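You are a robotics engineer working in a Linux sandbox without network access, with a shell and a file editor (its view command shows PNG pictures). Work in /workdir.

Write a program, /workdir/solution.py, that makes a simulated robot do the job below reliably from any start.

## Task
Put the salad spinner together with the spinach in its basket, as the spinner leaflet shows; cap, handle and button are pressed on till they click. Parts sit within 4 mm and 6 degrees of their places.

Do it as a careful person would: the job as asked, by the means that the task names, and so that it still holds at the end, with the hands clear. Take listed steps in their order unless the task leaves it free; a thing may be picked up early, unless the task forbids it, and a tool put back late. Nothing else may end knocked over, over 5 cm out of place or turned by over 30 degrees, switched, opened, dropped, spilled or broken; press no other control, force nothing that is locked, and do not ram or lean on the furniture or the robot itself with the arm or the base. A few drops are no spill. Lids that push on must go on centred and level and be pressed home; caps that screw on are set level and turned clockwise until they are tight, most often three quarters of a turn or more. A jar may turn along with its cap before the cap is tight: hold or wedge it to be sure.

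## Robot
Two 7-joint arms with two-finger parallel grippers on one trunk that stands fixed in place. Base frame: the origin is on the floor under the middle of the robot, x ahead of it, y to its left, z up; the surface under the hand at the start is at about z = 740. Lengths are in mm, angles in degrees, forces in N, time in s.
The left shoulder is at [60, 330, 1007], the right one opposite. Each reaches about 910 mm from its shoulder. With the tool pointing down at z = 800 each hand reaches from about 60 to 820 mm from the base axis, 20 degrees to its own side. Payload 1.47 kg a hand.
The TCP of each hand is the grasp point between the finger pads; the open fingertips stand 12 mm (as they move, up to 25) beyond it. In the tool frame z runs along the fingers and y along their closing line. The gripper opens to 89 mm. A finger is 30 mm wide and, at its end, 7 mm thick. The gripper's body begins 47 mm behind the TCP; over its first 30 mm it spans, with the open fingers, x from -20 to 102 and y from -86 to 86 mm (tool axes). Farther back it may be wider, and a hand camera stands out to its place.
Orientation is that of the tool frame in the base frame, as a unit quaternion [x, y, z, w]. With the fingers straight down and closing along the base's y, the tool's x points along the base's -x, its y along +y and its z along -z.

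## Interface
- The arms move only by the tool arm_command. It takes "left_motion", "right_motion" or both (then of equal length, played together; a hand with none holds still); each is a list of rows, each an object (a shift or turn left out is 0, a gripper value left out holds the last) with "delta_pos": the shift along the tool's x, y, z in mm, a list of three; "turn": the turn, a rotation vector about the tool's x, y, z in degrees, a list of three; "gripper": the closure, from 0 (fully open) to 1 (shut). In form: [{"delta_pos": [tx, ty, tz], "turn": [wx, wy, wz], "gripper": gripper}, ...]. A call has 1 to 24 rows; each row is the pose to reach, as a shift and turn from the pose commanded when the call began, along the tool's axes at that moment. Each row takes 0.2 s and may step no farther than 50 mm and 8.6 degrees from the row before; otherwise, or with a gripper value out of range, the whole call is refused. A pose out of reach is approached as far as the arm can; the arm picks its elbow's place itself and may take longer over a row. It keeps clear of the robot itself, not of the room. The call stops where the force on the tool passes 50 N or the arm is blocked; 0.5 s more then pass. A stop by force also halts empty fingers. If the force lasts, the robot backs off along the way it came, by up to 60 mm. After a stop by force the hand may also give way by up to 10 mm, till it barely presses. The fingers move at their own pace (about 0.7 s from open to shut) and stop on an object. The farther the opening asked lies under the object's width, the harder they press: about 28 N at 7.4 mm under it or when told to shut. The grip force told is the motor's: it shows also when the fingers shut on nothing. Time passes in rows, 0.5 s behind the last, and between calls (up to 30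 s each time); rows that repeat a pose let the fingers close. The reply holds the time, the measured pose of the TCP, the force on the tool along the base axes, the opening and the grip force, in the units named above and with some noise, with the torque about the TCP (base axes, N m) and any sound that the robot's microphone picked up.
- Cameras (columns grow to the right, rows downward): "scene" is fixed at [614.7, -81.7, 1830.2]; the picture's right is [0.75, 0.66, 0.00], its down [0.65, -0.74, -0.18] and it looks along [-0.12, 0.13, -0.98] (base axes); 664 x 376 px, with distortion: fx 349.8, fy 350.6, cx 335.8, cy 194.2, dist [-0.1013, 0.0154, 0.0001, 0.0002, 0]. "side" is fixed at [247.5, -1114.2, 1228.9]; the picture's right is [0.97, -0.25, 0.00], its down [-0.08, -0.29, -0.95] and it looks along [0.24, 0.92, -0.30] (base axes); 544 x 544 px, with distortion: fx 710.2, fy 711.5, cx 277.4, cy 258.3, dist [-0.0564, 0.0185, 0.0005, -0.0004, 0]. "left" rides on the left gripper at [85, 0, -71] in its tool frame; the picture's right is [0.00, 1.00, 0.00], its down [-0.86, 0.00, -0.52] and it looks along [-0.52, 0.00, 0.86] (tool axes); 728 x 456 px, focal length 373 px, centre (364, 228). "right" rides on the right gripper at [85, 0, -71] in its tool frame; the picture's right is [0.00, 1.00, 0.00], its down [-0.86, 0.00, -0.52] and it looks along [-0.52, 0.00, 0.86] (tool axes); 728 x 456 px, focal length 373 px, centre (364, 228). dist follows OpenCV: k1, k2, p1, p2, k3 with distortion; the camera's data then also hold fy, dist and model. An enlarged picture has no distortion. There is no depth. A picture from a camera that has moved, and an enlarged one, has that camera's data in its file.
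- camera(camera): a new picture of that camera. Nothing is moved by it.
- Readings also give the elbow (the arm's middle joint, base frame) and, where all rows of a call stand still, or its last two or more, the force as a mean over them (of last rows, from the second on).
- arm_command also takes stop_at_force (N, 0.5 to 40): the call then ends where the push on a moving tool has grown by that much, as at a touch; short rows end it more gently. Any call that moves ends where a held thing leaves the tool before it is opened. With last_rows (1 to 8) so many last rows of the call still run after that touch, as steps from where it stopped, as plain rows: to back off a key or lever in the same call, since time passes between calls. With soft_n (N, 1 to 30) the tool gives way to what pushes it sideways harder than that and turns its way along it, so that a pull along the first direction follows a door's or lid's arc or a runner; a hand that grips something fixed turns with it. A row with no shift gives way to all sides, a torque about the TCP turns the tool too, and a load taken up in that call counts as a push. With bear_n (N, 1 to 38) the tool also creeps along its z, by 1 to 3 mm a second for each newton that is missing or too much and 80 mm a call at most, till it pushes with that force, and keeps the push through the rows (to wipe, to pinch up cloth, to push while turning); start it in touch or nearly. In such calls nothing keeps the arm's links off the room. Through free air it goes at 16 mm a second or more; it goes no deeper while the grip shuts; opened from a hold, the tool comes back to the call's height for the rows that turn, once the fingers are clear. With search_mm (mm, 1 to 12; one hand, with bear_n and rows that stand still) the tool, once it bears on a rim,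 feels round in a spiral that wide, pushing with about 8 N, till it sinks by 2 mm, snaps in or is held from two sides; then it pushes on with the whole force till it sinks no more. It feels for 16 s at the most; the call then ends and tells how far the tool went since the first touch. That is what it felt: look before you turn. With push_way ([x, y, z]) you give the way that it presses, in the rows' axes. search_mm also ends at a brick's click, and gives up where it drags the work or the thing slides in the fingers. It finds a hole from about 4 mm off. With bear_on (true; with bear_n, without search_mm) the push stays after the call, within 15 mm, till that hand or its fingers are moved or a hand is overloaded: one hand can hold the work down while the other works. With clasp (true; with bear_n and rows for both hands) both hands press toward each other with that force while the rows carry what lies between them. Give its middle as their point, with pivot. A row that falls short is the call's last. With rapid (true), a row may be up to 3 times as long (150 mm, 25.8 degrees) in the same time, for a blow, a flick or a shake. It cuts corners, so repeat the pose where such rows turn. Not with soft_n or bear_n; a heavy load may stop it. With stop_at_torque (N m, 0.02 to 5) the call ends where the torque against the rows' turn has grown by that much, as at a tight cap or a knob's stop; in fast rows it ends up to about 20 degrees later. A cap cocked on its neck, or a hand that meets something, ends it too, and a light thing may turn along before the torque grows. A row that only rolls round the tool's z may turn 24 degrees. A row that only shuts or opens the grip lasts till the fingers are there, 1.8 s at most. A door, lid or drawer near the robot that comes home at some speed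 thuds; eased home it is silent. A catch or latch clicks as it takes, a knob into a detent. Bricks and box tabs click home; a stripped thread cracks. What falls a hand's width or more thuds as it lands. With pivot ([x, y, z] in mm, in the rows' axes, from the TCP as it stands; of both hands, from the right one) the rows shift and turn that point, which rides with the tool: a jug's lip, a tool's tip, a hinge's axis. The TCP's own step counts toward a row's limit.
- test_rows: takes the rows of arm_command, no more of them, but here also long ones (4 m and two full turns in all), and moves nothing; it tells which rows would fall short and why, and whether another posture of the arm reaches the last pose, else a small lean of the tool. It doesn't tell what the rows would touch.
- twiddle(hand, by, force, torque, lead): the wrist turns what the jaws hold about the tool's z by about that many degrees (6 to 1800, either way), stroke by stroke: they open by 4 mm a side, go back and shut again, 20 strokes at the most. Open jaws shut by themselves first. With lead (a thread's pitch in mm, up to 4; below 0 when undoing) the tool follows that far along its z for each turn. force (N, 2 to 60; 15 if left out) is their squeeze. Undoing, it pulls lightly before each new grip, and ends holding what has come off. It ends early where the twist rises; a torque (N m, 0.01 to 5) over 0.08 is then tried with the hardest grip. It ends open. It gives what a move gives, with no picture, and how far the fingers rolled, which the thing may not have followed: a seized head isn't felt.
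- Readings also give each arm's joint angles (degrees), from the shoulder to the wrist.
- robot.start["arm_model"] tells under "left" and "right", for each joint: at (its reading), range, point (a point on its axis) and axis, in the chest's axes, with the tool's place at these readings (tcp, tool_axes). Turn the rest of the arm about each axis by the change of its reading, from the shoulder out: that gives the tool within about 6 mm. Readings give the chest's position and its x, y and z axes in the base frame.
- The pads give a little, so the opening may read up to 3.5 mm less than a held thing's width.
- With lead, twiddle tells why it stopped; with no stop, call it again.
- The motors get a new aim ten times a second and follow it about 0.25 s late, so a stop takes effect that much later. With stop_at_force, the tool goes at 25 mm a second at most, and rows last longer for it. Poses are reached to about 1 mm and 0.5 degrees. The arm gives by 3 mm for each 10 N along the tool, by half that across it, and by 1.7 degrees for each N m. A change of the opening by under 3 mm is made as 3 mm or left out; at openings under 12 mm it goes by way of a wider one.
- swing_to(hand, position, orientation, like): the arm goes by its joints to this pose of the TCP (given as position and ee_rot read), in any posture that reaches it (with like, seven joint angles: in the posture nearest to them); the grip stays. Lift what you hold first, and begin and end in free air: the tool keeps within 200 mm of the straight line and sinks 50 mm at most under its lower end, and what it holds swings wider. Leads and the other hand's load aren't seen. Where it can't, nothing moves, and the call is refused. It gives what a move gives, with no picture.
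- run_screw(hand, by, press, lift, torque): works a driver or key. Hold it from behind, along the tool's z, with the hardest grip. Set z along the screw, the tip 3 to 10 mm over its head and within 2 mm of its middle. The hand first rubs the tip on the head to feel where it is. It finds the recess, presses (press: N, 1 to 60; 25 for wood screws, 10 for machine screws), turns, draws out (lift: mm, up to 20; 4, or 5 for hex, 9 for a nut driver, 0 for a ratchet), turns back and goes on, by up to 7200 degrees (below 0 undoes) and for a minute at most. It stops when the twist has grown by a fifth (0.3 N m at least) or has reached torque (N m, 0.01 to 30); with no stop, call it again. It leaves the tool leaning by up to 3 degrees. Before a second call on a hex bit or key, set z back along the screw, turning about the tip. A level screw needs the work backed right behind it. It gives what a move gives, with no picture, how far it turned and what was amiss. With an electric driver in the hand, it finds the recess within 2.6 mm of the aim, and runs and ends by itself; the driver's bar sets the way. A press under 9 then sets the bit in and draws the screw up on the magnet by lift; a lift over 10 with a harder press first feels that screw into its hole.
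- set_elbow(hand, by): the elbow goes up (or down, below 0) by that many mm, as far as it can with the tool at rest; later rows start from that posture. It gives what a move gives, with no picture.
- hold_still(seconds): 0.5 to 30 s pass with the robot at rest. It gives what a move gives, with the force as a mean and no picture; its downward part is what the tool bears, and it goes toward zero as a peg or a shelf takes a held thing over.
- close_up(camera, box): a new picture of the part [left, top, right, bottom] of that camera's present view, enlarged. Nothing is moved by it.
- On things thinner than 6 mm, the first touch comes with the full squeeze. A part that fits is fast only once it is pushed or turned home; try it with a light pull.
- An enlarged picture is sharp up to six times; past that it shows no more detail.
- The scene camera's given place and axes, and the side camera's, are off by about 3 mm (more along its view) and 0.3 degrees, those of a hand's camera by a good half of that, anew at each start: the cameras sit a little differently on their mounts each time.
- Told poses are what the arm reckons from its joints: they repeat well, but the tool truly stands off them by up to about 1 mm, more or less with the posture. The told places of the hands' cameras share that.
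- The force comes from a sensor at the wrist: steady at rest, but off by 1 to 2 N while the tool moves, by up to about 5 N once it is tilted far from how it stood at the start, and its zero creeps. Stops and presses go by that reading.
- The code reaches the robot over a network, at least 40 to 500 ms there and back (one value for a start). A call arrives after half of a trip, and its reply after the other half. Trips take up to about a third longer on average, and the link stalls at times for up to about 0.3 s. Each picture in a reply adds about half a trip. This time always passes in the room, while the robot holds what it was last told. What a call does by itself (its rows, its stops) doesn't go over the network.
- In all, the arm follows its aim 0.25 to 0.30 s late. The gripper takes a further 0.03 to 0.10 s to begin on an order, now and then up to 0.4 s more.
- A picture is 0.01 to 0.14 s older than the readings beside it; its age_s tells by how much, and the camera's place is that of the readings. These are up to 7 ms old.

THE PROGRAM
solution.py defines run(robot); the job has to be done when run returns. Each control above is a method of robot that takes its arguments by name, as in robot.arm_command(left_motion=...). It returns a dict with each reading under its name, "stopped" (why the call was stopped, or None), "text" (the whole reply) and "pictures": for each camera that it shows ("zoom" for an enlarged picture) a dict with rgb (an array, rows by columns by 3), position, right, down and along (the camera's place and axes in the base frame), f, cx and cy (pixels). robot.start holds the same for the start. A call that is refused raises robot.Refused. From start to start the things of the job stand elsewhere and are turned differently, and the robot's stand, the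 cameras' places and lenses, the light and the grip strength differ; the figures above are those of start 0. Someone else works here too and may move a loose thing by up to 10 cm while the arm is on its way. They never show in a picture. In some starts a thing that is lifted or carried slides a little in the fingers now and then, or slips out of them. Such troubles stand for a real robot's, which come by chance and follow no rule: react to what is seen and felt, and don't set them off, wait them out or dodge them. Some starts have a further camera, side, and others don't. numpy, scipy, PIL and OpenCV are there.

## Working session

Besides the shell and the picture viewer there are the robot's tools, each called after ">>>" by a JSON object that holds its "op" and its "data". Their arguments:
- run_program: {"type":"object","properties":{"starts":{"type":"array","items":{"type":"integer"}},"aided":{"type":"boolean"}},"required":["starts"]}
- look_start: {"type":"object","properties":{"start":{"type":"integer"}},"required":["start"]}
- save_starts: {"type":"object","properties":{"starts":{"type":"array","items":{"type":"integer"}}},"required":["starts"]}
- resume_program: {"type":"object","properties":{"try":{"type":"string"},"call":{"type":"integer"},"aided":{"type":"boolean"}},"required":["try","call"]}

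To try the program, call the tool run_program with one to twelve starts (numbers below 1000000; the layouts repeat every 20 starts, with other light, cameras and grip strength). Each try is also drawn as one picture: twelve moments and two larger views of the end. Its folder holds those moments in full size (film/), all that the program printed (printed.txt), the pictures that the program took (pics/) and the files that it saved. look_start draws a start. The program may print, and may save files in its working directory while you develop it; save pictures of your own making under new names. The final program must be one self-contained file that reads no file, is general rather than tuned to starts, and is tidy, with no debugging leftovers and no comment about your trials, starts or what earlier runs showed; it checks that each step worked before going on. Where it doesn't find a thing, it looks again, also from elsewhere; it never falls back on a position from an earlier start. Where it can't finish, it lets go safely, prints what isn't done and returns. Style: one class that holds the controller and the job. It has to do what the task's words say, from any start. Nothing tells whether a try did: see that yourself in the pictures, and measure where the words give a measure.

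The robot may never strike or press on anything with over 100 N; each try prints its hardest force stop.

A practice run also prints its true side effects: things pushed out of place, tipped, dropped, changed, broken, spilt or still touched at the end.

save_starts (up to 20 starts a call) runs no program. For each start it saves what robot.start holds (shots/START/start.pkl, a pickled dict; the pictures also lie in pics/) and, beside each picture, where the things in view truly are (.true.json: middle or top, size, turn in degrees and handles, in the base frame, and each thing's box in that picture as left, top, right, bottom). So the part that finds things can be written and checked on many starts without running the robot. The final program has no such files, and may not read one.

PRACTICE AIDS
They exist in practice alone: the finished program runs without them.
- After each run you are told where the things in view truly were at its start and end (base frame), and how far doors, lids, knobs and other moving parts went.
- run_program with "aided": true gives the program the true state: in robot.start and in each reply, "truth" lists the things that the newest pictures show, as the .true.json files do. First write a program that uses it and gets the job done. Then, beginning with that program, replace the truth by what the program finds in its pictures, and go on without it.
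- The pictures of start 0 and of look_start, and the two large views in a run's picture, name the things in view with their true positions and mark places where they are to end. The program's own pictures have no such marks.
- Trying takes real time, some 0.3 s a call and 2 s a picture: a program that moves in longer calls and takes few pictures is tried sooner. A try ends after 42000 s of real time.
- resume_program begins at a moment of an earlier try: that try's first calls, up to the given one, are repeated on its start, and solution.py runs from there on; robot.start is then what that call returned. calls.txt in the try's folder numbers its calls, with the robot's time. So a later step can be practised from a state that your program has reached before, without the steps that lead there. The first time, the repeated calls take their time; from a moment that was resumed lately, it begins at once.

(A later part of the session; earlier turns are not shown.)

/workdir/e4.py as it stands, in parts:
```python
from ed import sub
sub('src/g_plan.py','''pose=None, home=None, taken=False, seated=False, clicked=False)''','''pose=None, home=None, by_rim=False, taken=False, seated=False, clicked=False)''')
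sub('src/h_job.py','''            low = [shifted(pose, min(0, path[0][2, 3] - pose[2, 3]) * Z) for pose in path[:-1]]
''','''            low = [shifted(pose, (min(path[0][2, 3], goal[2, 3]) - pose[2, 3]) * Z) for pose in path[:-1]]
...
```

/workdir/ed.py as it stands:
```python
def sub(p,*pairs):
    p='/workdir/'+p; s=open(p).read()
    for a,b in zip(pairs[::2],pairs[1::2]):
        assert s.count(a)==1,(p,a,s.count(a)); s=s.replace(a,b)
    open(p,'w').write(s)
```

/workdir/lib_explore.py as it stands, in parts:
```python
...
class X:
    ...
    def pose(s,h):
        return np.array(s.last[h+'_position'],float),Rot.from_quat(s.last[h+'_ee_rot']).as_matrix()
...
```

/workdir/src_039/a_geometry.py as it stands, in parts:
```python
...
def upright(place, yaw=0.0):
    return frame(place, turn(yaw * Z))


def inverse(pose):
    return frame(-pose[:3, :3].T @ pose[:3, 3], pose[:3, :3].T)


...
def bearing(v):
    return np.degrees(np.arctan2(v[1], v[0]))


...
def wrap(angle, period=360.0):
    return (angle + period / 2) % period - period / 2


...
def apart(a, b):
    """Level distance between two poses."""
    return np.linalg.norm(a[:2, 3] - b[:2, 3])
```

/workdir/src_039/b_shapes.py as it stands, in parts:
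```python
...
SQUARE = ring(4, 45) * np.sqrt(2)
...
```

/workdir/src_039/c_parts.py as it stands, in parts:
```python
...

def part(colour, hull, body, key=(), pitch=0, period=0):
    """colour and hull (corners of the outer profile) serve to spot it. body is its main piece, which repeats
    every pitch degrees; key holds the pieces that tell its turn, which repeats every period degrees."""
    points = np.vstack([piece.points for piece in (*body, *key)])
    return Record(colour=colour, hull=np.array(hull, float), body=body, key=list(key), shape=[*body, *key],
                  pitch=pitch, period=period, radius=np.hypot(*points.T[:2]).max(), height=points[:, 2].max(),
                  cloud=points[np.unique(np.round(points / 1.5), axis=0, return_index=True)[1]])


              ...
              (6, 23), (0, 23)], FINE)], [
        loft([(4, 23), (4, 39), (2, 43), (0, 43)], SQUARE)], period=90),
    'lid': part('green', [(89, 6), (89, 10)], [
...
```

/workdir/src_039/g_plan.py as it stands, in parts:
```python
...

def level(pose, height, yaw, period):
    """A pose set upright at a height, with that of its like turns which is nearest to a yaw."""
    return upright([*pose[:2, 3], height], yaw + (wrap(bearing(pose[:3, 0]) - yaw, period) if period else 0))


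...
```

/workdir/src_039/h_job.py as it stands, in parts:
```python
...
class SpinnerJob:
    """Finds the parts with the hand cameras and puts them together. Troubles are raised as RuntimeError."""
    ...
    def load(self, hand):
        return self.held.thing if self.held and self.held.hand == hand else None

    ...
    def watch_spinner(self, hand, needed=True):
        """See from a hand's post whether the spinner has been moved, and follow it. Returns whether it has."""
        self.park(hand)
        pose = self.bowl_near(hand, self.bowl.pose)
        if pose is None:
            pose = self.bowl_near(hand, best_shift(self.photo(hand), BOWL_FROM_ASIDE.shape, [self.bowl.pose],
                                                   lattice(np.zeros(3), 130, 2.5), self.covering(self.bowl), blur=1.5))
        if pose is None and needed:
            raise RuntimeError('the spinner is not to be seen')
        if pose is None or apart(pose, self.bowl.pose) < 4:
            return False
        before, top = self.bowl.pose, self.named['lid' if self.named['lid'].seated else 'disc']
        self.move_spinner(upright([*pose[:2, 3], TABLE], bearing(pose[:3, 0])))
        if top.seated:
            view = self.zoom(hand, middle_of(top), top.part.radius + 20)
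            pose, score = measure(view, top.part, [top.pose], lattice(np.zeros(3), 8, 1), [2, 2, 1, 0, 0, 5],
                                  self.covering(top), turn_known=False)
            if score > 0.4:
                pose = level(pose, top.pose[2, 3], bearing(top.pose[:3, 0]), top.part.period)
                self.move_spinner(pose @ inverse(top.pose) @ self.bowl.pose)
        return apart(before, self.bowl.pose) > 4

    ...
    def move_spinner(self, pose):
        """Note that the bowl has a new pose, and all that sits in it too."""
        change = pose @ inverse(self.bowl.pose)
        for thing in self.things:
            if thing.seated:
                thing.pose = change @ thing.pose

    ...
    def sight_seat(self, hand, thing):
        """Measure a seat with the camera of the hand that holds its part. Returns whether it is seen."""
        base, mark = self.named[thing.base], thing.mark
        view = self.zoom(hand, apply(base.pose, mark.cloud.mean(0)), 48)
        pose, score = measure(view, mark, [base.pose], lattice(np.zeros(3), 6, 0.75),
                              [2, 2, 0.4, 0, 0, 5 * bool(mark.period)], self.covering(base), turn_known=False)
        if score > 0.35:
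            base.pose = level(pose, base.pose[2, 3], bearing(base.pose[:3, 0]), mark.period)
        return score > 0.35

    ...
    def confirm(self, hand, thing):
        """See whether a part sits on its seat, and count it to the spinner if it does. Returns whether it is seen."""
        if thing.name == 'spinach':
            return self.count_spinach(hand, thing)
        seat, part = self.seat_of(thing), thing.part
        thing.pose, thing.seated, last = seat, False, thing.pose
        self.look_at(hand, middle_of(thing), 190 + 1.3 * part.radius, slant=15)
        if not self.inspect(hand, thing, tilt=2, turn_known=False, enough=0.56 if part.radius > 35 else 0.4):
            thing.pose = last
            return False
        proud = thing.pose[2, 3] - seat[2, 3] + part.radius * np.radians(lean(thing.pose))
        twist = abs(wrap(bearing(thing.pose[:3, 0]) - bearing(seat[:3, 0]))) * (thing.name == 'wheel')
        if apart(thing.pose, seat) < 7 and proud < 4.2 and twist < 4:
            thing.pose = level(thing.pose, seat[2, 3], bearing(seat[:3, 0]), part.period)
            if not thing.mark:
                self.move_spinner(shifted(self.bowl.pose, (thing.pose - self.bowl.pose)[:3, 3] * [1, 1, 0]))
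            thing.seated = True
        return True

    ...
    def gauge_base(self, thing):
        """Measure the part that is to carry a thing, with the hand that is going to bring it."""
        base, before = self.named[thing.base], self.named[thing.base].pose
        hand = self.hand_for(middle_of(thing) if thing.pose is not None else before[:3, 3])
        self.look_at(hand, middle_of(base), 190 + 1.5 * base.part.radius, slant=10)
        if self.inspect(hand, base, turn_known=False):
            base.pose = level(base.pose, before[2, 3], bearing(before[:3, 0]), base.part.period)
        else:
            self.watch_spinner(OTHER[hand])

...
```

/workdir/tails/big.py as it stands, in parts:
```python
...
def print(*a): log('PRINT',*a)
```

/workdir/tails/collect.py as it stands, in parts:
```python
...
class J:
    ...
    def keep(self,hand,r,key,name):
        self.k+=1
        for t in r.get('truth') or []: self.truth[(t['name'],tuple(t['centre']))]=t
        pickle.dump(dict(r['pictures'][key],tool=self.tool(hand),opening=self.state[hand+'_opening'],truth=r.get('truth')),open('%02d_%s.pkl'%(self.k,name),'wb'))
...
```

```bash
cd /workdir; cat > yaws.py <<'E'
import sys,glob,pickle
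for d in sorted(sum([glob.glob(f'runs/{r}*') for r in sys.argv[1:]],[])):
    out=[];last=None
    for f in sorted(glob.glob(d+'/v*.pkl')):
        v=pickle.load(open(f,'rb')); n=sum(s for _,_,s in v['poses'])
        T={t['name']:t for t in v['truth']}
        if 'spinner lid' in T and T['spinner lid']['centre'][2]==846:
            nxt=[nm for nm,_,s in v['poses'] if not s]
            cur=(round(T['spinner lid']['yaw']),round(T['drive disc']['yaw']) if 'drive disc' in T else None)
            if last is None or cur[0]!=last[0]: out.append(f"{nxt[0] if nxt else 'end'}:{v['why'][1][:7]} {cur[0]}/{cur[1]}")
            last=cur
    print(d[-3:],' | '.join(out))
E
python3 yaws.py 036 037 038 039
```

```text
200 lid:confirm -90/-89
202 lid:confirm -91/-89 | cap:confirm -90/-89 | handle:put -100/-98
204 lid:confirm -90/-90
206 lid:confirm -49/-92
214 lid:confirm -92/-90 | cap:confirm -93/-90
216 lid:confirm -90/-89
202 lid:confirm -94/-90 | wheel:confirm -93/-90
206 lid:confirm -91/-89
214 lid:confirm -89/-90
225 lid:confirm -93/-89
228 lid:confirm -91/-91 | wheel:confirm -90/-91
229 lid:confirm -93/-91 | cap:confirm -92/-91
230 lid:confirm -94/-90
231 
232 lid:confirm -90/-89 | button:confirm -91/-89
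233 lid:confirm -91/-89
235 lid:confirm -90/-90 | handle:gauge_b -91/-90
237 lid:confirm -93/-90
239 lid:confirm -93/-90 | wheel:confirm -94/-91 | cap:confirm -95/-91
241 lid:confirm -93/-91 | button:gauge_b -94/-90
243 lid:confirm -91/-91
```

View /workdir/runs/041_start403/film.png

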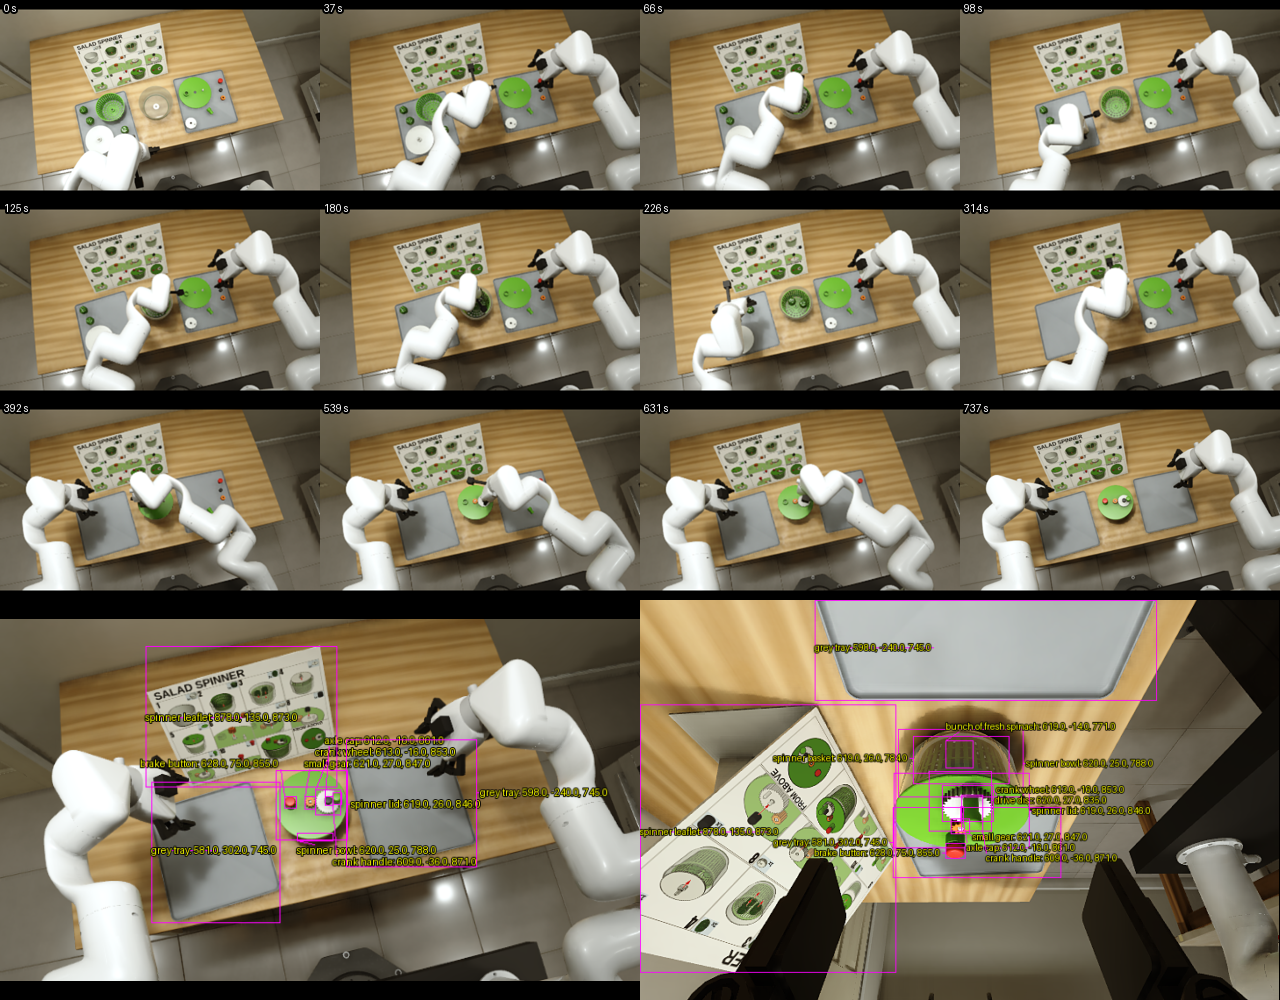

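```bash
cd /workdir && for r in 039_start237 038_start230 039_start241; do n=$(grep -n "DONE True lid" runs/$r/log.txt | head -1 | cut -d: -f1); echo == $r; sed -n "$((n-22)),${n}p" runs/$r/log.txt | grep -v SPOTS | sed -E 's/ J( -?[0-9]+){7}//; s/  +/ /g' | cut -c1-170; done
```

```text
== 039_start237
169 261s r fetch/take/hover/travel/set_fingers 1 [ 535.3 -102.8 886.4] yaw 179 lean 0 F [ 0.3 0.4 -0.1] o 38.5 0.1 
170 264s r take/hover/travel/feel 14 [ 534.5 -102.6 817.6] yaw 179 lean 0 F [0.5 1. 0.3] o 38.5 0.2 
 MEASURE inspect hover lid #50 score 0.77 z 743.6 err [-0.8 -0.3 0.1] yaw 0.3 lean 0.1/0 true [535.0, -152.0, 760.0]
172 265s r fetch/take 2 [ 534.9 -101.9 813.2] yaw 179 lean 0 F [0.3 0.9 0.3] o 38.5 0.1 
173 269s r fetch/take/feel 14 [ 534.6 -102.7 780.7] yaw 179 lean 0 F [0.5 0.8 0.2] o 38.5 0.0 
174 270s r fetch/take/grasp/set_fingers 1 [ 534.6 -102.7 780.8] yaw 179 lean 0 F [0.1 0.6 0.8] o 28.0 28.2 
175 270s r fetch/take/rise 1 [ 534.8 -102.5 788.7] yaw 179 lean 0 F [ 0.3 0.9 -0.6] o 28.0 28.4 
176 272s r fetch/take/rise 2 [ 535. -103.3 800.5] yaw 179 lean 0 F [ 0.5 1.2 -1. ] o 28.0 28.0 
177 272s r put/travel 1 [ 534.5 -103.5 804.5] yaw 179 lean 0 F [ 0.8 1. -0.8] o 28.0 27.7 
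178 276s r put/travel 13 [431.7 129.6 911.8] yaw 177 lean 0 F [ 0.2 0.8 -0.8] o 28.0 27.8 
179 276s r put/travel/feel 1 [431.7 128.7 907.9] yaw 177 lean 0 F [ 0.6 0.6 -0.3] o 28.0 28.0 
 MEASURE measure_hold put lid #51 score 0.75 z 870.6 err [-1.4 -0.2 -0.9] yaw 0.4 lean 0.2/0 true [431.0, 79.0, 888.0]
 MEASURE bowl_near watch_spinner bowl #52 score 0.65 z 739.8 err [ 0.1 0.9 -0.7] yaw 0.0 lean 0.0/0 true [429.0, 80.0, 788.0]
182 278s r put 1 [431.9 128.7 904.4] yaw 177 lean 0 F [ 0.8 0.8 -0.9] o 28.0 27.8 
183 279s r put 2 [431.6 129.2 899.8] yaw 177 lean 0 F [ 0.6 1.1 -0.7] o 28.0 27.9 
184 283s r put/insert/feel 20 [431.6 129.5 866.2] yaw 177 lean 0 F [0.6 0.8 0.9] o 28.0 27.3 ['TOUCH']
185 284s r put/let_go/set_fingers 1 [431.6 129.4 866.2] yaw 177 lean 0 F [0.6 1. 0.5] o 38.5 0.0 
186 286s r put/let_go/rise 4 [430.7 129. 895.9] yaw 177 lean 0 F [0.8 1. 0. ] o 38.5 0.0 
187 286s r confirm/look_at/travel 1 [431.9 129.5 899.1] yaw 177 lean 0 F [0.4 0.9 0. ] o 38.5 0.1 
188 288s r confirm/look_at/travel 5 [ 445. 78. 1048.5] yaw 180 lean 16 F [0.5 0.7 0.3] o 38.5 0.0 
189 289s r confirm/look_at/travel/set_fingers 1 [ 445.1 78.3 1048.5] yaw 180 lean 16 F [0.3 1.2 0. ] o 88.8 0.0 
 MEASURE inspect confirm lid #53 score 0.81 z 829.4 err [-0.6 -0.9 -0.1] yaw -0.3 lean 0.1/0 true [430.0, 80.0, 846.0]
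DONE True lid z 829.0 err [-0.6 -0.9 -0.5] yaw -0.3 lean 0.0/0 true [430.0, 80.0, 846.0]
== 038_start230
169 288s r take/hover/travel 7 [ 602.7 -196.3 887.5] yaw -180 lean 0 F [ 0.4 0.2 -0.3] o 88.8 0.1 
170 289s r fetch/take/hover/travel/set_fingers 1 [ 602. -196.9 887.6] yaw -180 lean 1 F [ 0.2 0.1 -0.1] o 38.1 0.0 
171 293s r take/hover/travel/feel 14 [ 601.6 -196.9 817.5] yaw 180 lean 0 F [ 0.2 0.2 -0.2] o 38.1 0.1 
 MEASURE inspect hover lid #53 score 0.73 z 744.6 err [0.4 0.1 1.1] yaw 0.4 lean 0.1/0 true [601.0, -248.0, 760.0]
173 294s r fetch/take 2 [ 601.4 -198.4 813.5] yaw -180 lean 0 F [ 0.2 -0.1 -0.1] o 38.1 0.1 
174 298s r fetch/take/feel 14 [ 600.7 -197.5 780.5] yaw -180 lean 0 F [ 0.3 -0.1 -0.5] o 38.1 0.0 
175 299s r fetch/take/grasp/set_fingers 1 [ 600.5 -197.5 780.4] yaw -180 lean 0 F [0.1 0.1 0. ] o 28.1 27.6 
176 300s r fetch/take/rise 1 [ 601. -197.7 789.1] yaw -180 lean 0 F [ 0.1 -0.2 -1.1] o 28.1 28.2 
177 301s r fetch/take/rise 2 [ 600.8 -197.8 800.5] yaw -180 lean 0 F [ 0.4 0.1 -1.1] o 28.1 27.1 
178 305s r put/travel 12 [575.5 37.6 911. ] yaw 176 lean 0 F [ 0.4 0.2 -1.1] o 28.1 27.9 
179 306s r put/travel/feel 2 [574.8 36.7 905.7] yaw 176 lean 0 F [ 0.2 0.1 -1.1] o 28.1 27.9 
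 MEASURE measure_hold put lid #54 score 0.70 z 869.6 err [ 0.5 -0.4 0.1] yaw 0.7 lean 0.2/0 true [572.0, -13.0, 886.0]
 MEASURE bowl_near watch_spinner bowl #55 score 0.61 z 740.1 err [-0.5 -1.3 -0.4] yaw 0.0 lean 0.0/0 true [571.0, -12.0, 788.0]
182 308s r put 1 [576.3 37.1 903. ] yaw 176 lean 1 F [ 0.2 0.1 -1. ] o 28.1 27.9 
183 309s r put 2 [575.4 37.2 897.2] yaw 176 lean 0 F [ 0.1 -0.2 -0.9] o 28.1 28.0 
184 313s r put/insert/feel 20 [575.1 37.6 867.3] yaw 176 lean 1 F [-0.1 0.5 0.2] o 28.1 27.6 ['TOUCH']
185 314s r put/let_go/set_fingers 1 [575.8 37. 867.1] yaw 176 lean 1 F [ 0.2 0.1 -0.2] o 38.3 0.1 
186 316s r put/let_go/rise 4 [575.5 36.7 897.6] yaw 176 lean 1 F [ 0.2 -0.2 0. ] o 38.3 0.1 
187 318s r confirm/look_at/travel 5 [ 590.7 -15.1 1047.9] yaw 180 lean 16 F [-0.3 -0.3 0.3] o 38.3 0.0 
188 319s r confirm/look_at/travel/set_fingers 1 [ 590.8 -14.6 1048.3] yaw 180 lean 16 F [ 0.5 0.1 -0.2] o 88.8 0.0 
 MEASURE inspect confirm lid #56 score 0.78 z 830.3 err [0.3 0.5 0.8] yaw -0.1 lean 0.5/0 true [572.0, -13.0, 846.0]
DONE True lid z 829.0 err [ 0.4 0.6 -0.5] yaw -0.1 lean 0.0/0 true [572.0, -13.0, 846.0]
== 039_start241
197 334s r fetch/take/grasp/set_fingers 1 [632.5 -91.5 788.1] yaw -29 lean 3 F [-0.2 -0.1 -0.1] o 26.8 28.6 
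198 334s r fetch/take/rise 1 [633.2 -92.4 795.1] yaw -29 lean 3 F [-0.3 0.1 -1. ] o 26.8 28.0 
199 336s r fetch/take/rise 2 [633.8 -92. 808.6] yaw -29 lean 3 F [-0.1 0.3 -0.7] o 26.8 28.0 
200 337s r put/travel 4 [633.2 -92.1 886.6] yaw -29 lean 3 F [-0.6 -0.1 -1.6] o 26.8 28.0 
201 340s r put/travel 8 [580.4 78.6 911.8] yaw -33 lean 0 F [-0.7 0. -1.5] o 26.4 27.8 
202 341s r put/travel/feel 2 [580.5 78.4 906.2] yaw -34 lean 1 F [-0.4 0. -0.8] o 26.4 27.9 
 MEASURE measure_hold put lid #58 score 0.39 z 869.6 err [-0.3 0. 2.1] yaw 4.6 lean 0.4/4 true [573.0, 29.0, 884.0]
 MEASURE measure_hold put lid #58 score 0.75 z 867.5 err [-0.1 -0.3 0. ] yaw -0.5 lean 3.6/4 true [573.0, 29.0, 884.0]
204 348s r put/travel 1 [580.6 78.4 912. ] yaw -34 lean 1 F [-0.5 0.1 -1.1] o 26.4 28.0 
205 349s r put/travel 1 [579.9 78.9 910.2] yaw -28 lean 4 F [-0.2 0. -0.6] o 26.4 27.8 
206 350s r put/travel/feel 1 [578.3 79.3 906.6] yaw -28 lean 5 F [-0.4 0. -1. ] o 26.4 28.1 
 MEASURE measure_hold put lid #59 score 0.73 z 870.1 err [-0. 0.1 0.6] yaw -0.4 lean 0.2/0 true [577.0, 28.0, 886.0]
 MEASURE bowl_near watch_spinner bowl #60 score 0.67 z 740.0 err [-0.8 0.3 -0.5] yaw 0.0 lean 0.0/0 true [579.0, 27.0, 788.0]
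209 351s r put 1 [579.6 79.5 903.7] yaw -28 lean 5 F [-0.4 -0.1 -0.9] o 26.4 28.1 
210 352s r put 2 [580.4 78.7 898.1] yaw -28 lean 5 F [-0.3 0.1 -0.8] o 26.4 27.7 
211 357s r put/insert/feel 20 [579.5 79.4 866.1] yaw -28 lean 4 F [-0.1 -0.4 0.7] o 26.0 28.2 ['TOUCH']
212 358s r put/let_go/set_fingers 1 [578.7 79.1 866. ] yaw -28 lean 4 F [-0.3 0.1 0.1] o 37.6 0.0 
213 360s r put/let_go/rise 4 [579.1 79.9 896.1] yaw -28 lean 4 F [-0.3 -0.2 0.1] o 37.6 0.1 
214 361s r confirm/look_at/travel 1 [579. 79.6 900.6] yaw -28 lean 4 F [-0.6 0. -0.1] o 37.6 0.0 
215 364s r confirm/look_at/travel 13 [ 586.7 42.6 1048.8] yaw -120 lean 16 F [ 0. 0.7 -0.2] o 37.6 0.0 
216 365s r confirm/look_at/travel/set_fingers 1 [ 586.6 42.7 1048.8] yaw -120 lean 16 F [-0.3 0.7 0.1] o 88.4 0.0 
 MEASURE inspect confirm lid #61 score 0.84 z 830.3 err [-0.8 -0.4 0.8] yaw -0.2 lean 0.2/0 true [578.0, 28.0, 846.0]
DONE True lid z 829.0 err [-0.8 -0.4 -0.5] yaw -0.2 lean 0.0/0 true [578.0, 28.0, 846.0]
```

```bash
cd /workdir && for f in runs/03[6-9]*/log.txt; do echo -n "$(echo $f | sed -E 's/.*start//; s/.log.txt//') "; grep -E "MEASURE .* disc #|SEAT gear" $f | sed -E 's/ *MEASURE ([a-z_]+) ([a-z_]+) disc #([0-9]+) score ([0-9.-]+).* yaw ([-0-9.]+) lean.*/\1.\2#\3:\5/; s/ *SEAT.* yaw ([-0-9.]+) lean.*/SEAT:\1/; s/inspect\.//; s/pose_near.identify/id/; s/measure_hold.put/hold/; s/sight_seat.put/seat/' | tr '\n' ' '; echo; done
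```

```text
200 id#10:0.8 id#41:-0.3 hover#42:-0.3 hold#43:-0.1 confirm#45:-1.2 gauge_base#46:-0.8 sight_seat.run#57:-0.5 SEAT:-0.5 
202 id#10:-0.1 id#41:-3.0 hover#42:-1.9 hold#43:-0.9 confirm#45:1.6 gauge_base#46:-1.4 gauge_base#53:-1.3 sight_seat.run#64:1.1 SEAT:1.1 
204 id#10:-0.1 id#45:-0.2 hover#46:-0.4 id#49:15.8 id#49:8.3 id#49:34.6 id#50:-2.0 id#50:18.5 id#50:4.5 hover#51:-1.0 hold#52:-1.1 confirm#54:-0.1 gauge_base#55:0.2 sight_seat.run#67:0.8 SEAT:0.2 
206 id#11:0.4 id#42:0.0 hover#43:-0.0 confirm#45:43.5 gauge_base#46:-20.4 sight_seat.run#58:42.4 SEAT:43.5 
214 id#12:0.4 id#45:0.0 hover#46:0.3 hold#47:0.2 confirm#49:1.8 gauge_base#50:-1.8 sight_seat.run#64:0.2 SEAT:0.2 
216 id#10:-0.4 id#41:-1.4 hover#42:-1.0 hold#43:-1.0 confirm#45:1.9 gauge_base#46:-1.1 sight_seat.run#57:-0.2 SEAT:-0.2 
202 id#10:0.3 id#41:-0.1 hover#42:-0.3 hold#43:-0.0 confirm#45:-0.7 gauge_base#46:-3.2 sight_seat.run#60:1.2 SEAT:1.2 
206 id#11:0.4 id#42:-3.1 hover#43:-2.3 hold#44:-0.6 confirm#46:1.5 gauge_base#47:-1.3 sight_seat.run#58:1.1 SEAT:1.1 
214 id#12:0.7 id#44:0.1 hover#45:-0.4 hold#46:-0.2 confirm#48:2.2 gauge_base#49:1.8 sight_seat.run#71:2.0 SEAT:2.0 
225 id#11:0.9 id#42:-2.0 hover#43:-1.2 hold#44:-1.0 confirm#46:-1.1 gauge_base#47:-3.7 sight_seat.run#58:-1.5 SEAT:-1.5 
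228 id#11:-2.3 id#44:3.2 hover#45:3.3 hold#46:1.3 confirm#48:0.4 gauge_base#49:0.3 sight_seat.run#60:0.5 SEAT:0.5 
229 id#11:-0.2 id#45:0.1 hover#46:0.2 confirm#48:35.6   MEASURE <genexpr> pose_among disc #49 score 0.24 z 825.9 err [ 19.9 -11.7  74.7] yaw 15.4 lean 28.8/4 true [601.0, 238.0, 770.0]   MEASURE <genexpr> pose_among disc #49 score 0.14 z 789.9 err [ -35.2 -333.    36.6] yaw -26.4 lean 39.2/4 true [601.0, 238.0, 770.0]   MEASURE <genexpr> pose_among disc #49 score 0.12 z 805.7 err [ -29.6 -325.2   50.6] yaw -25.2 lean 45.9/4 true [601.0, 238.0, 770.0]   MEASURE <genexpr> pose_among disc #49 score -0.01 z 893.0 err [ 127.8 -113.1  134.3] yaw 37.0 lean 58.6/4 true [601.0, 238.0, 770.0]   MEASURE <genexpr> pose_among disc #49 score -0.03 z 788.2 err [-106.1 -326.2   35.5] yaw 2.6 lean 36.4/4 true [601.0, 238.0, 770.0]   MEASURE <genexpr> pose_among disc #50 score 0.23 z 819.3 err [-19.2 -20.6  69.8] yaw -39.2 lean 17.4/4 true [601.0, 238.0, 770.0]   MEASURE <genexpr> pose_among disc #50 score 0.26 z 819.4 err [-10.4 -12.3  69.8] yaw -8.0 lean 18.0/4 true [601.0, 238.0, 770.0]   MEASURE <genexpr> pose_among disc #50 score 0.21 z 814.9 err [-15.3 -16.5  65.6] yaw 9.4 lean 15.6/4 true [601.0, 238.0, 770.0]   MEASURE <genexpr> pose_among disc #50 score 0.23 z 840.1 err [-30.  -41.1  89.8] yaw -19.2 lean 23.4/4 true [601.0, 238.0, 770.0]   MEASURE <genexpr> pose_among disc #50 score 0.23 z 870.6 err [ -5.2 -84.3 117. ] yaw 21.1 lean 40.2/4 true [601.0, 238.0, 770.0] id#53:4.9 id#53:2.0 id#53:8.7 hover#54:1.3 hold#55:1.2 confirm#57:-1.7 gauge_base#58:-1.5 sight_seat.run#69:-0.1 SEAT:-0.1 
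230 id#11:-0.0 id#42:0.2 hover#43:-0.2 hold#44:0.1 confirm#46:2.4 gauge_base#47:-3.6 sight_seat.run#61:-2.2 SEAT:-2.2 
231 id#10:-5.2 
232 id#10:0.2 id#41:-2.9 hover#42:-2.2 hold#43:-1.1 confirm#45:-0.7 gauge_base#46:-0.5 sight_seat.run#61:-0.7 SEAT:-0.7 
233 id#10:0.9 id#41:-2.1 hover#42:-1.5 hold#43:-1.0 confirm#45:-1.1 gauge_base#46:-1.0 sight_seat.run#57:-1.8 SEAT:-1.8 
235 id#10:1.3 id#41:0.6 hover#42:0.5 hold#43:0.6 confirm#45:-0.3 gauge_base#46:0.2 sight_seat.run#62:1.2 SEAT:1.2 
237 id#10:0.1 id#42:-0.1 hover#43:-0.3 hold#44:0.1 confirm#46:0.3 gauge_base#47:-2.7 sight_seat.run#58:0.2 SEAT:0.2 
239 id#10:3.2 id#41:0.3 hover#42:0.1 hold#43:0.2 confirm#45:0.1 gauge_base#46:-2.7 sight_seat.run#74:-1.7 SEAT:-1.7 
241 id#10:-1.0 id#44:2.0 hover#45:1.4 hold#46:0.6 confirm#48:2.2 gauge_base#49:-3.5 sight_seat.run#66:0.1 SEAT:0.1 
243 id#11:-2.0 id#44:1.0 hover#45:0.9 hold#46:0.9 confirm#48:1.3 gauge_base#49:1.0 sight_seat.run#60:1.3 SEAT:1.3 
```

```bash
cd /workdir && grep -v arm_command runs/041_start403/calls.txt | awk '$2>290 && $2<450' | tr '\n' ';'; ls runs/041_start403/pics | grep png | tr '\n' ' '; cat mont.py
```

```text
165 298.1 s close_up;166 298.8 s close_up;175 315.8 s close_up;178 324.6 s close_up;180 327.6 s camera;181 328.2 s close_up;185 337.1 s close_up;195 353.4 s close_up;197 356.4 s camera;198 356.9 s close_up;202 368.3 s close_up;211 383.8 s close_up;212 384.4 s close_up;221 400.1 s close_up;223 404.4 s camera;224 404.9 s close_up;228 414.5 s close_up;235 427.9 s close_up;236 428.5 s close_up;245 444.2 s close_up;247 447.1 s close_up;000_left.png 000_right.png 000_scene.png 000_side.png 004_left.png 008_right.png 009_zoom.png 010_zoom.png 011_zoom.png 012_zoom.png 014_zoom.png 015_zoom.png 016_zoom.png 017_zoom.png 018_zoom.png 020_zoom.png 021_zoom.png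 022_zoom.png 027_zoom.png 029_left.png 030_zoom.png 035_zoom.png 047_zoom.png 048_zoom.png 062_zoom.png 064_left.png 066_zoom.png 071_zoom.png 085_zoom.png 097_zoom.png 100_left.png 101_zoom.png 106_zoom.png 118_zoom.png 129_zoom.png 132_left.png 133_zoom.png 137_zoom.png 153_left.png 155_zoom.png 159_zoom.png 171_zoom.png 182_zoom.png 184_zoom.png 186_left.png 187_zoom.png 192_zoom.png 200_zoom.png 201_zoom.png 211_zoom.png 214_zoom.png 216_right.png 217_zoom.png 222_zoom.png 233_zoom.png 235_right.png 236_zoom.png 240_zoom.png 250_zoom.png 251_zoom.png 261_zoom.png 263_right.png 264_zoom.png 269_zoom.png 276_zoom.png 277_zoom.png 287_zoom.png 289_zoom.png 291_right.png 292_zoom.png 297_zoom.png 305_zoom.png 306_zoom.png 315_zoom.png 317_zoom.png 319_right.png 320_zoom.png 324_zoom.png 333_zoom.png 334_zoom.png 346_zoom.png 361_zoom.png 363_right.png 364_zoom.png 368_zoom.png 377_zoom.png 378_zoom.png 387_zoom.png 402_zoom.png 404_right.png 405_zoom.png 409_zoom.png 419_zoom.png 420_zoom.png 429_zoom.png import sys
from PIL import Image, ImageDraw
def mont(files,out,cols=3,rot=0,scale=1.0):
    ims=[Image.open(f).convert('RGB').rotate(rot) for f in files]
    w=int(max(i.size[0] for i in ims)*scale); h=int(max(i.size[1] for i in ims)*scale)
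    W=Image.new('RGB',(cols*w,((len(ims)+cols-1)//cols)*h))
    for i,m in enumerate(ims):
        m=m.resize((int(m.size[0]*scale),int(m.size[1]*scale)),Image.LANCZOS) if scale!=1 else m
        ImageDraw.Draw(m).text((3,3),'/'.join(files[i].split('/')[-2:]),fill=(255,0,255))
        W.paste(m,((i%cols)*w,(i//cols)*h))
    W.save(out)
if __name__=='__main__':
    mont(sys.argv[5:],sys.argv[1],int(sys.argv[2]),int(sys.argv[3]),float(sys.argv[4]))
```

```bash
cd /workdir && p=runs/041_start403/pics; python3 mont.py v.png 3 0 0.6 $p/200_zoom.png $p/211_zoom.png $p/214_zoom.png $p/222_zoom.png $p/233_zoom.png $p/240_zoom.png $p/250_zoom.png $p/261_zoom.png $p/276_zoom.png
```

```text
(no output)
```

View /workdir/v.png

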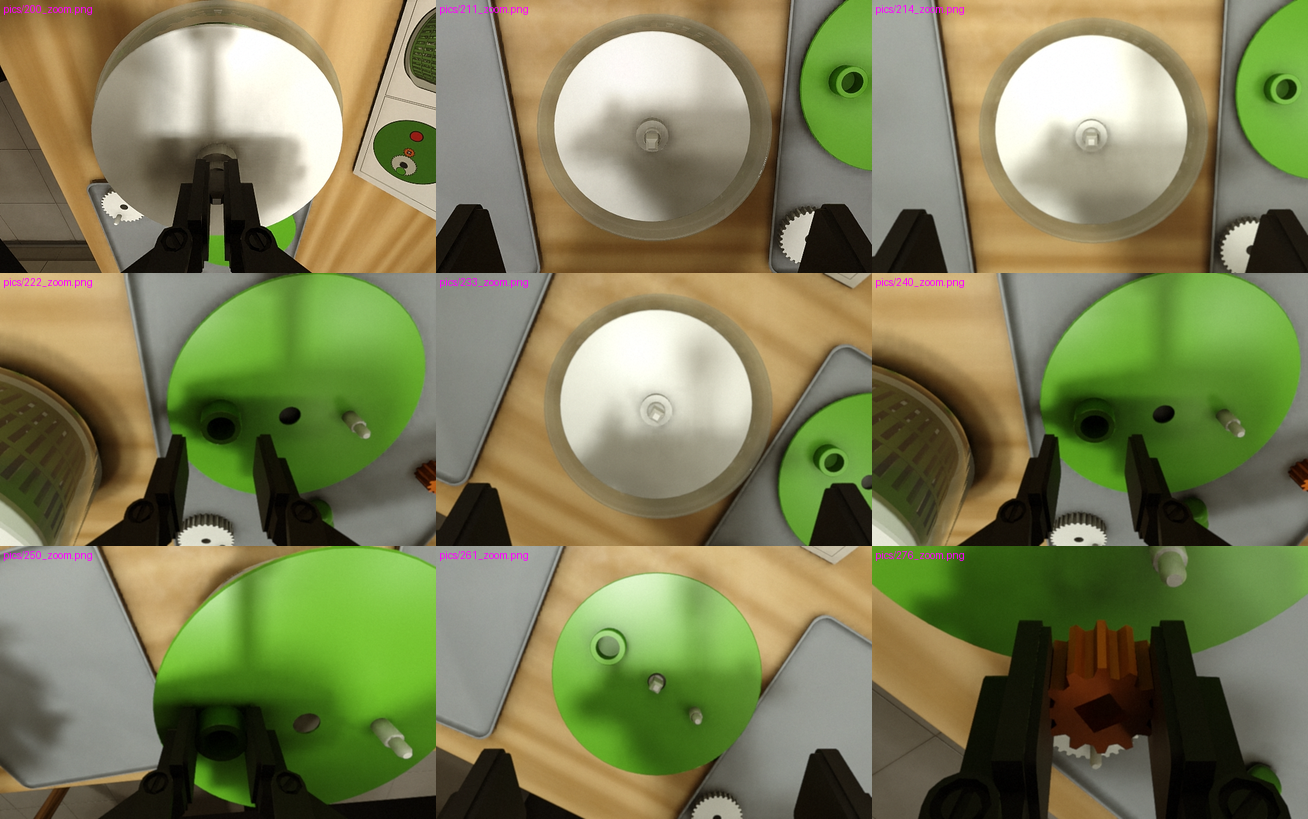

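```bash
cd /workdir && grep -n "level(" src/*.py && python3 - <<'E'
from ed import sub
sub('src/g_plan.py','''def level(pose, height, yaw, period):
    """A pose set upright at a height, with that of its like turns which is nearest to a yaw."""
    return upright([*pose[:2, 3], height], yaw + (wrap(bearing(pose[:3, 0]) - yaw, period) if period else 0))
''','''def level(pose, expected, part):
    """A part's measured pose, set upright at the expected height, with that of its like turns which is nearest
    to the expected one. A turn that is too small to be told for sure is left out."""
    yaw = bearing(expected[:3, 0])
    twist = wrap(bearing(pose[:3, 0]) - yaw, part.period) if part.period else 0
    return upright([*pose[:2, 3], expected[2, 3]], yaw + twist * (abs(twist) > part.doubt))
''')
sub('src/c_parts.py','''def part(colour, hull, body, key=(), pitch=0, period=0):
    """colour and hull (corners of the outer profile) serve to spot it. body is its main piece, which repeats
    every pitch degrees; key holds the pieces that tell its turn, which repeats every period degrees."""
''','''def part(colour, hull, body, key=(), pitch=0, period=0, doubt=0):
    """colour and hull (corners of the outer profile) serve to spot it. body is its main piece, which repeats
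    every pitch degrees; key holds the pieces that tell its turn, which repeats every period degrees and
    may be misread by doubt degrees in a view of the whole part."""
''','''                  pitch=pitch, period=period, radius=np.hypot(*points.T[:2]).max(), height=points[:, 2].max(),
''','''                  pitch=pitch, period=period, doubt=doubt,
                  radius=np.hypot(*points.T[:2]).max(), height=points[:, 2].max(),
''',"(0, 43)], SQUARE)], period=90),","(0, 43)], SQUARE)], period=90, doubt=13),")
sub('src/h_job.py',
'''                pose = level(pose, top.pose[2, 3], bearing(top.pose[:3, 0]), top.part.period)
                self.move_spinner(pose @ inverse(top.pose) @ self.bowl.pose)
''','''                self.move_spinner(level(pose, top.pose, top.part) @ inverse(top.pose) @ self.bowl.pose)
''',
"level(pose, base.pose[2, 3], bearing(base.pose[:3, 0]), mark.period)","level(pose, base.pose, mark)",
"level(thing.pose, seat[2, 3], bearing(seat[:3, 0]), part.period)","level(thing.pose, seat, part)",
"level(base.pose, before[2, 3], bearing(before[:3, 0]), base.part.period)","level(base.pose, before, base.part)",
"* (thing.name == 'wheel')\n        if apart(thing.pose, seat)","* (thing.name in ('lid', 'wheel'))\n        if apart(thing.pose, seat)")
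E
cat > tails/twist.py <<'E'


_put=SpinnerJob.put
def _twisted_put(self):
    t=self.held.thing
    if t.name=='lid' and not hasattr(t,'twisted'):
        t.twisted=True; d=self.named['disc']; keep=d.pose; d.pose=keep@upright(np.zeros(3),14); log('DROP twist')
        try: _put(self)
        finally: d.pose=keep
    else: _put(self)
_twisted_put.__code__=_twisted_put.__code__.replace(co_name='put')
SpinnerJob.put=_twisted_put
E
awk 'length>120{print FILENAME": "FNR": "length}' src/*.py; ./build.sh log twist
```

```text
src/g_plan.py:114:def level(pose, height, yaw, period):
src/h_job.py:383:                pose = level(pose, top.pose[2, 3], bearing(top.pose[:3, 0]), top.part.period)
src/h_job.py:573:            base.pose = level(pose, base.pose[2, 3], bearing(base.pose[:3, 0]), mark.period)
src/h_job.py:642:            thing.pose = level(thing.pose, seat[2, 3], bearing(seat[:3, 0]), part.period)
src/h_job.py:668:            base.pose = level(base.pose, before[2, 3], bearing(before[:3, 0]), base.part.period)
```

>>> {"op": "run_program", "data": {"starts": [403,417,410], "aided": true}}

```text
start 403: the program ran to its end; ended at 723 s after 385 calls; force stops 0; side effects: none; picture: runs/042_start403/film.png
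truly, at the start (base frame, mm): spinner bowl middle [620.0, 25.0, 788.0], turned -95.0 degrees; spinner basket middle [652.0, 256.0, 780.0], turned -85.0 degrees; bunch of fresh spinach middle [681.0, 406.0, 764.0], turned -85.0 degrees; bunch of fresh spinach middle [615.0, 380.0, 764.0], turned -25.0 degrees; bunch of fresh spinach middle [528.0, 209.0, 764.0], turned 118.0 degrees; drive disc middle [509.0, 348.0, 765.0], turned -85.0 degrees; spinner lid middle [651.0, -198.0, 760.0], turned -90.0 degrees; small gear middle [587.0, -338.0, 752.0], turned -128.0 degrees; crank wheel middle [491.0, -133.0, 757.0], turned -120.0 degrees; axle cap middle [633.0, -340.0, 751.0], turned -90.0 degrees; crank handle middle [532.0, -249.0, 755.0], turned -153.0 degrees; brake button middle [681.0, -348.0, 759.0], turned 99.0 degrees; grey tray middle [581.0, 302.0, 745.0], turned -85.0 degrees
truly, at the end (base frame, mm): spinner bowl middle [621.0, 25.0, 788.0], turned -95.0 degrees; spinner basket middle [620.0, 25.0, 784.0], turned -85.0 degrees; bunch of fresh spinach middle [594.0, 40.0, 771.0], turned -114.0 degrees; bunch of fresh spinach middle [648.0, 41.0, 771.0], turned -54.0 degrees; bunch of fresh spinach middle [620.0, -7.0, 771.0], turned 105.0 degrees; drive disc middle [621.0, 25.0, 835.0], turned -90.0 degrees; spinner lid middle [620.0, 25.0, 846.0], turned -91.0 degrees; small gear middle [621.0, 25.0, 847.0], turned -90.0 degrees; crank wheel middle [619.0, -19.0, 853.0], turned -90.0 degrees; axle cap middle [619.0, -18.0, 861.0], turned -15.0 degrees; crank handle middle [619.0, -39.0, 871.0], turned -52.0 degrees; brake button middle [620.0, 75.0, 855.0], turned 128.0 degrees; grey tray middle [598.0, -240.0, 745.0], turned -90.0 degrees;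 grey tray middle [581.0, 302.0, 745.0], turned -85.0 degrees; spinner leaflet middle [878.0, 135.0, 873.0], turned -86.0 degrees
Trying again: the lid is not seen on its seat.
The salad spinner is together.

start 417: the program ran to its end; ended at 639 s after 411 calls; force stops 0; side effects: none; picture: runs/042_start417/film.png
truly, at the start (base frame, mm): spinner bowl middle [429.0, 80.0, 788.0], turned -75.0 degrees; spinner basket middle [564.0, 298.0, 780.0], turned -90.0 degrees; bunch of fresh spinach middle [675.0, 489.0, 760.0], turned -160.0 degrees; bunch of fresh spinach middle [577.0, 474.0, 764.0], turned -142.0 degrees; bunch of fresh spinach middle [403.0, 260.0, 764.0], turned 30.0 degrees; drive disc middle [430.0, 402.0, 765.0], turned -90.0 degrees; spinner lid middle [535.0, -153.0, 760.0], turned -91.0 degrees; small gear middle [584.0, -295.0, 752.0], turned -91.0 degrees; crank wheel middle [383.0, -112.0, 757.0], turned -51.0 degrees; axle cap middle [529.0, -273.0, 751.0], turned -122.0 degrees; crank handle middle [345.0, -187.0, 755.0], turned 66.0 degrees; brake button middle [458.0, -273.0, 759.0], turned -116.0 degrees; grey tray middle [481.0, -194.0, 745.0], turned -91.0 degrees; grey tray middle [498.0, 350.0, 745.0], turned -90.0 degrees
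truly, at the end (base frame, mm): spinner bowl middle [430.0, 80.0, 788.0], turned -75.0 degrees; spinner basket middle [430.0, 81.0, 784.0], turned -89.0 degrees; bunch of fresh spinach middle [452.0, 103.0, 771.0], turned 154.0 degrees; bunch of fresh spinach middle [431.0, 50.0, 771.0], turned 162.0 degrees; bunch of fresh spinach middle [400.0, 89.0, 771.0], turned 0.0 degrees; drive disc middle [430.0, 80.0, 835.0], turned -90.0 degrees; spinner lid middle [429.0, 79.0, 846.0], turned -91.0 degrees; small gear middle [430.0, 80.0, 847.0], turned -89.0 degrees; crank wheel middle [429.0, 37.0, 853.0], turned -90.0 degrees; axle cap middle [428.0, 37.0, 861.0], turned -76.0 degrees; crank handle middle [429.0, 16.0, 871.0], turned 126.0 degrees; brake button middle [429.0, 129.0, 855.0], turned -117.0 degrees; grey tray middle [480.0, -194.0, 745.0], turned -91.0 degrees; grey tray middle [498.0, 350.0, 745.0], turned -90.0 degrees
Trying again: the lid is not seen on its seat.
The right arm keeps its posture.
The salad spinner is together.

start 410: the program ran to its end; ended at 683 s after 391 calls; force stops 0; side effects: none; picture: runs/042_start410/film.png
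truly, at the start (base frame, mm): spinner bowl middle [571.0, -12.0, 788.0], turned -82.0 degrees; spinner basket middle [608.0, 198.0, 780.0], turned -90.0 degrees; bunch of fresh spinach middle [650.0, 373.0, 764.0], turned 127.0 degrees; bunch of fresh spinach middle [582.0, 325.0, 764.0], turned -30.0 degrees; bunch of fresh spinach middle [474.0, 170.0, 764.0], turned -142.0 degrees; drive disc middle [474.0, 301.0, 765.0], turned -90.0 degrees; spinner lid middle [601.0, -248.0, 760.0], turned -90.0 degrees; small gear middle [534.0, -393.0, 752.0], turned -147.0 degrees; crank wheel middle [448.0, -210.0, 757.0], turned -50.0 degrees; axle cap middle [583.0, -390.0, 751.0], turned -90.0 degrees; crank handle middle [434.0, -358.0, 755.0], turned 0.0 degrees; brake button middle [664.0, -422.0, 759.0], turned 132.0 degrees; grey tray middle [542.0, 249.0, 745.0], turned -90.0 degrees; grey tray middle [548.0, -290.0, 745.0], turned -90.0 degrees; spinner leaflet middle [841.0, 30.0, 873.0], turned -93.0 degrees
truly, at the end (base frame, mm): spinner bowl middle [570.0, -12.0, 788.0], turned -82.0 degrees; spinner basket middle [570.0, -13.0, 784.0], turned -90.0 degrees; bunch of fresh spinach middle [539.0, -3.0, 771.0], turned 83.0 degrees; bunch of fresh spinach middle [593.0, 10.0, 771.0], turned -60.0 degrees; bunch of fresh spinach middle [571.0, -43.0, 771.0], turned -156.0 degrees; drive disc middle [570.0, -14.0, 835.0], turned -90.0 degrees; spinner lid middle [570.0, -13.0, 846.0], turned -90.0 degrees; small gear middle [570.0, -14.0, 847.0], turned -90.0 degrees; crank wheel middle [570.0, -56.0, 853.0], turned -90.0 degrees; axle cap middle [570.0, -56.0, 861.0], turned -60.0 degrees; crank handle middle [570.0, -76.0, 871.0], turned -68.0 degrees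; brake button middle [570.0, 37.0, 855.0], turned 132.0 degrees; grey tray middle [548.0, -290.0, 745.0], turned -90.0 degrees; grey tray middle [542.0, 249.0, 745.0], turned -90.0 degrees; spinner leaflet middle [841.0, 30.0, 873.0], turned -93.0 degrees
Trying again: the lid is not seen on its seat.
The salad spinner is together.
```

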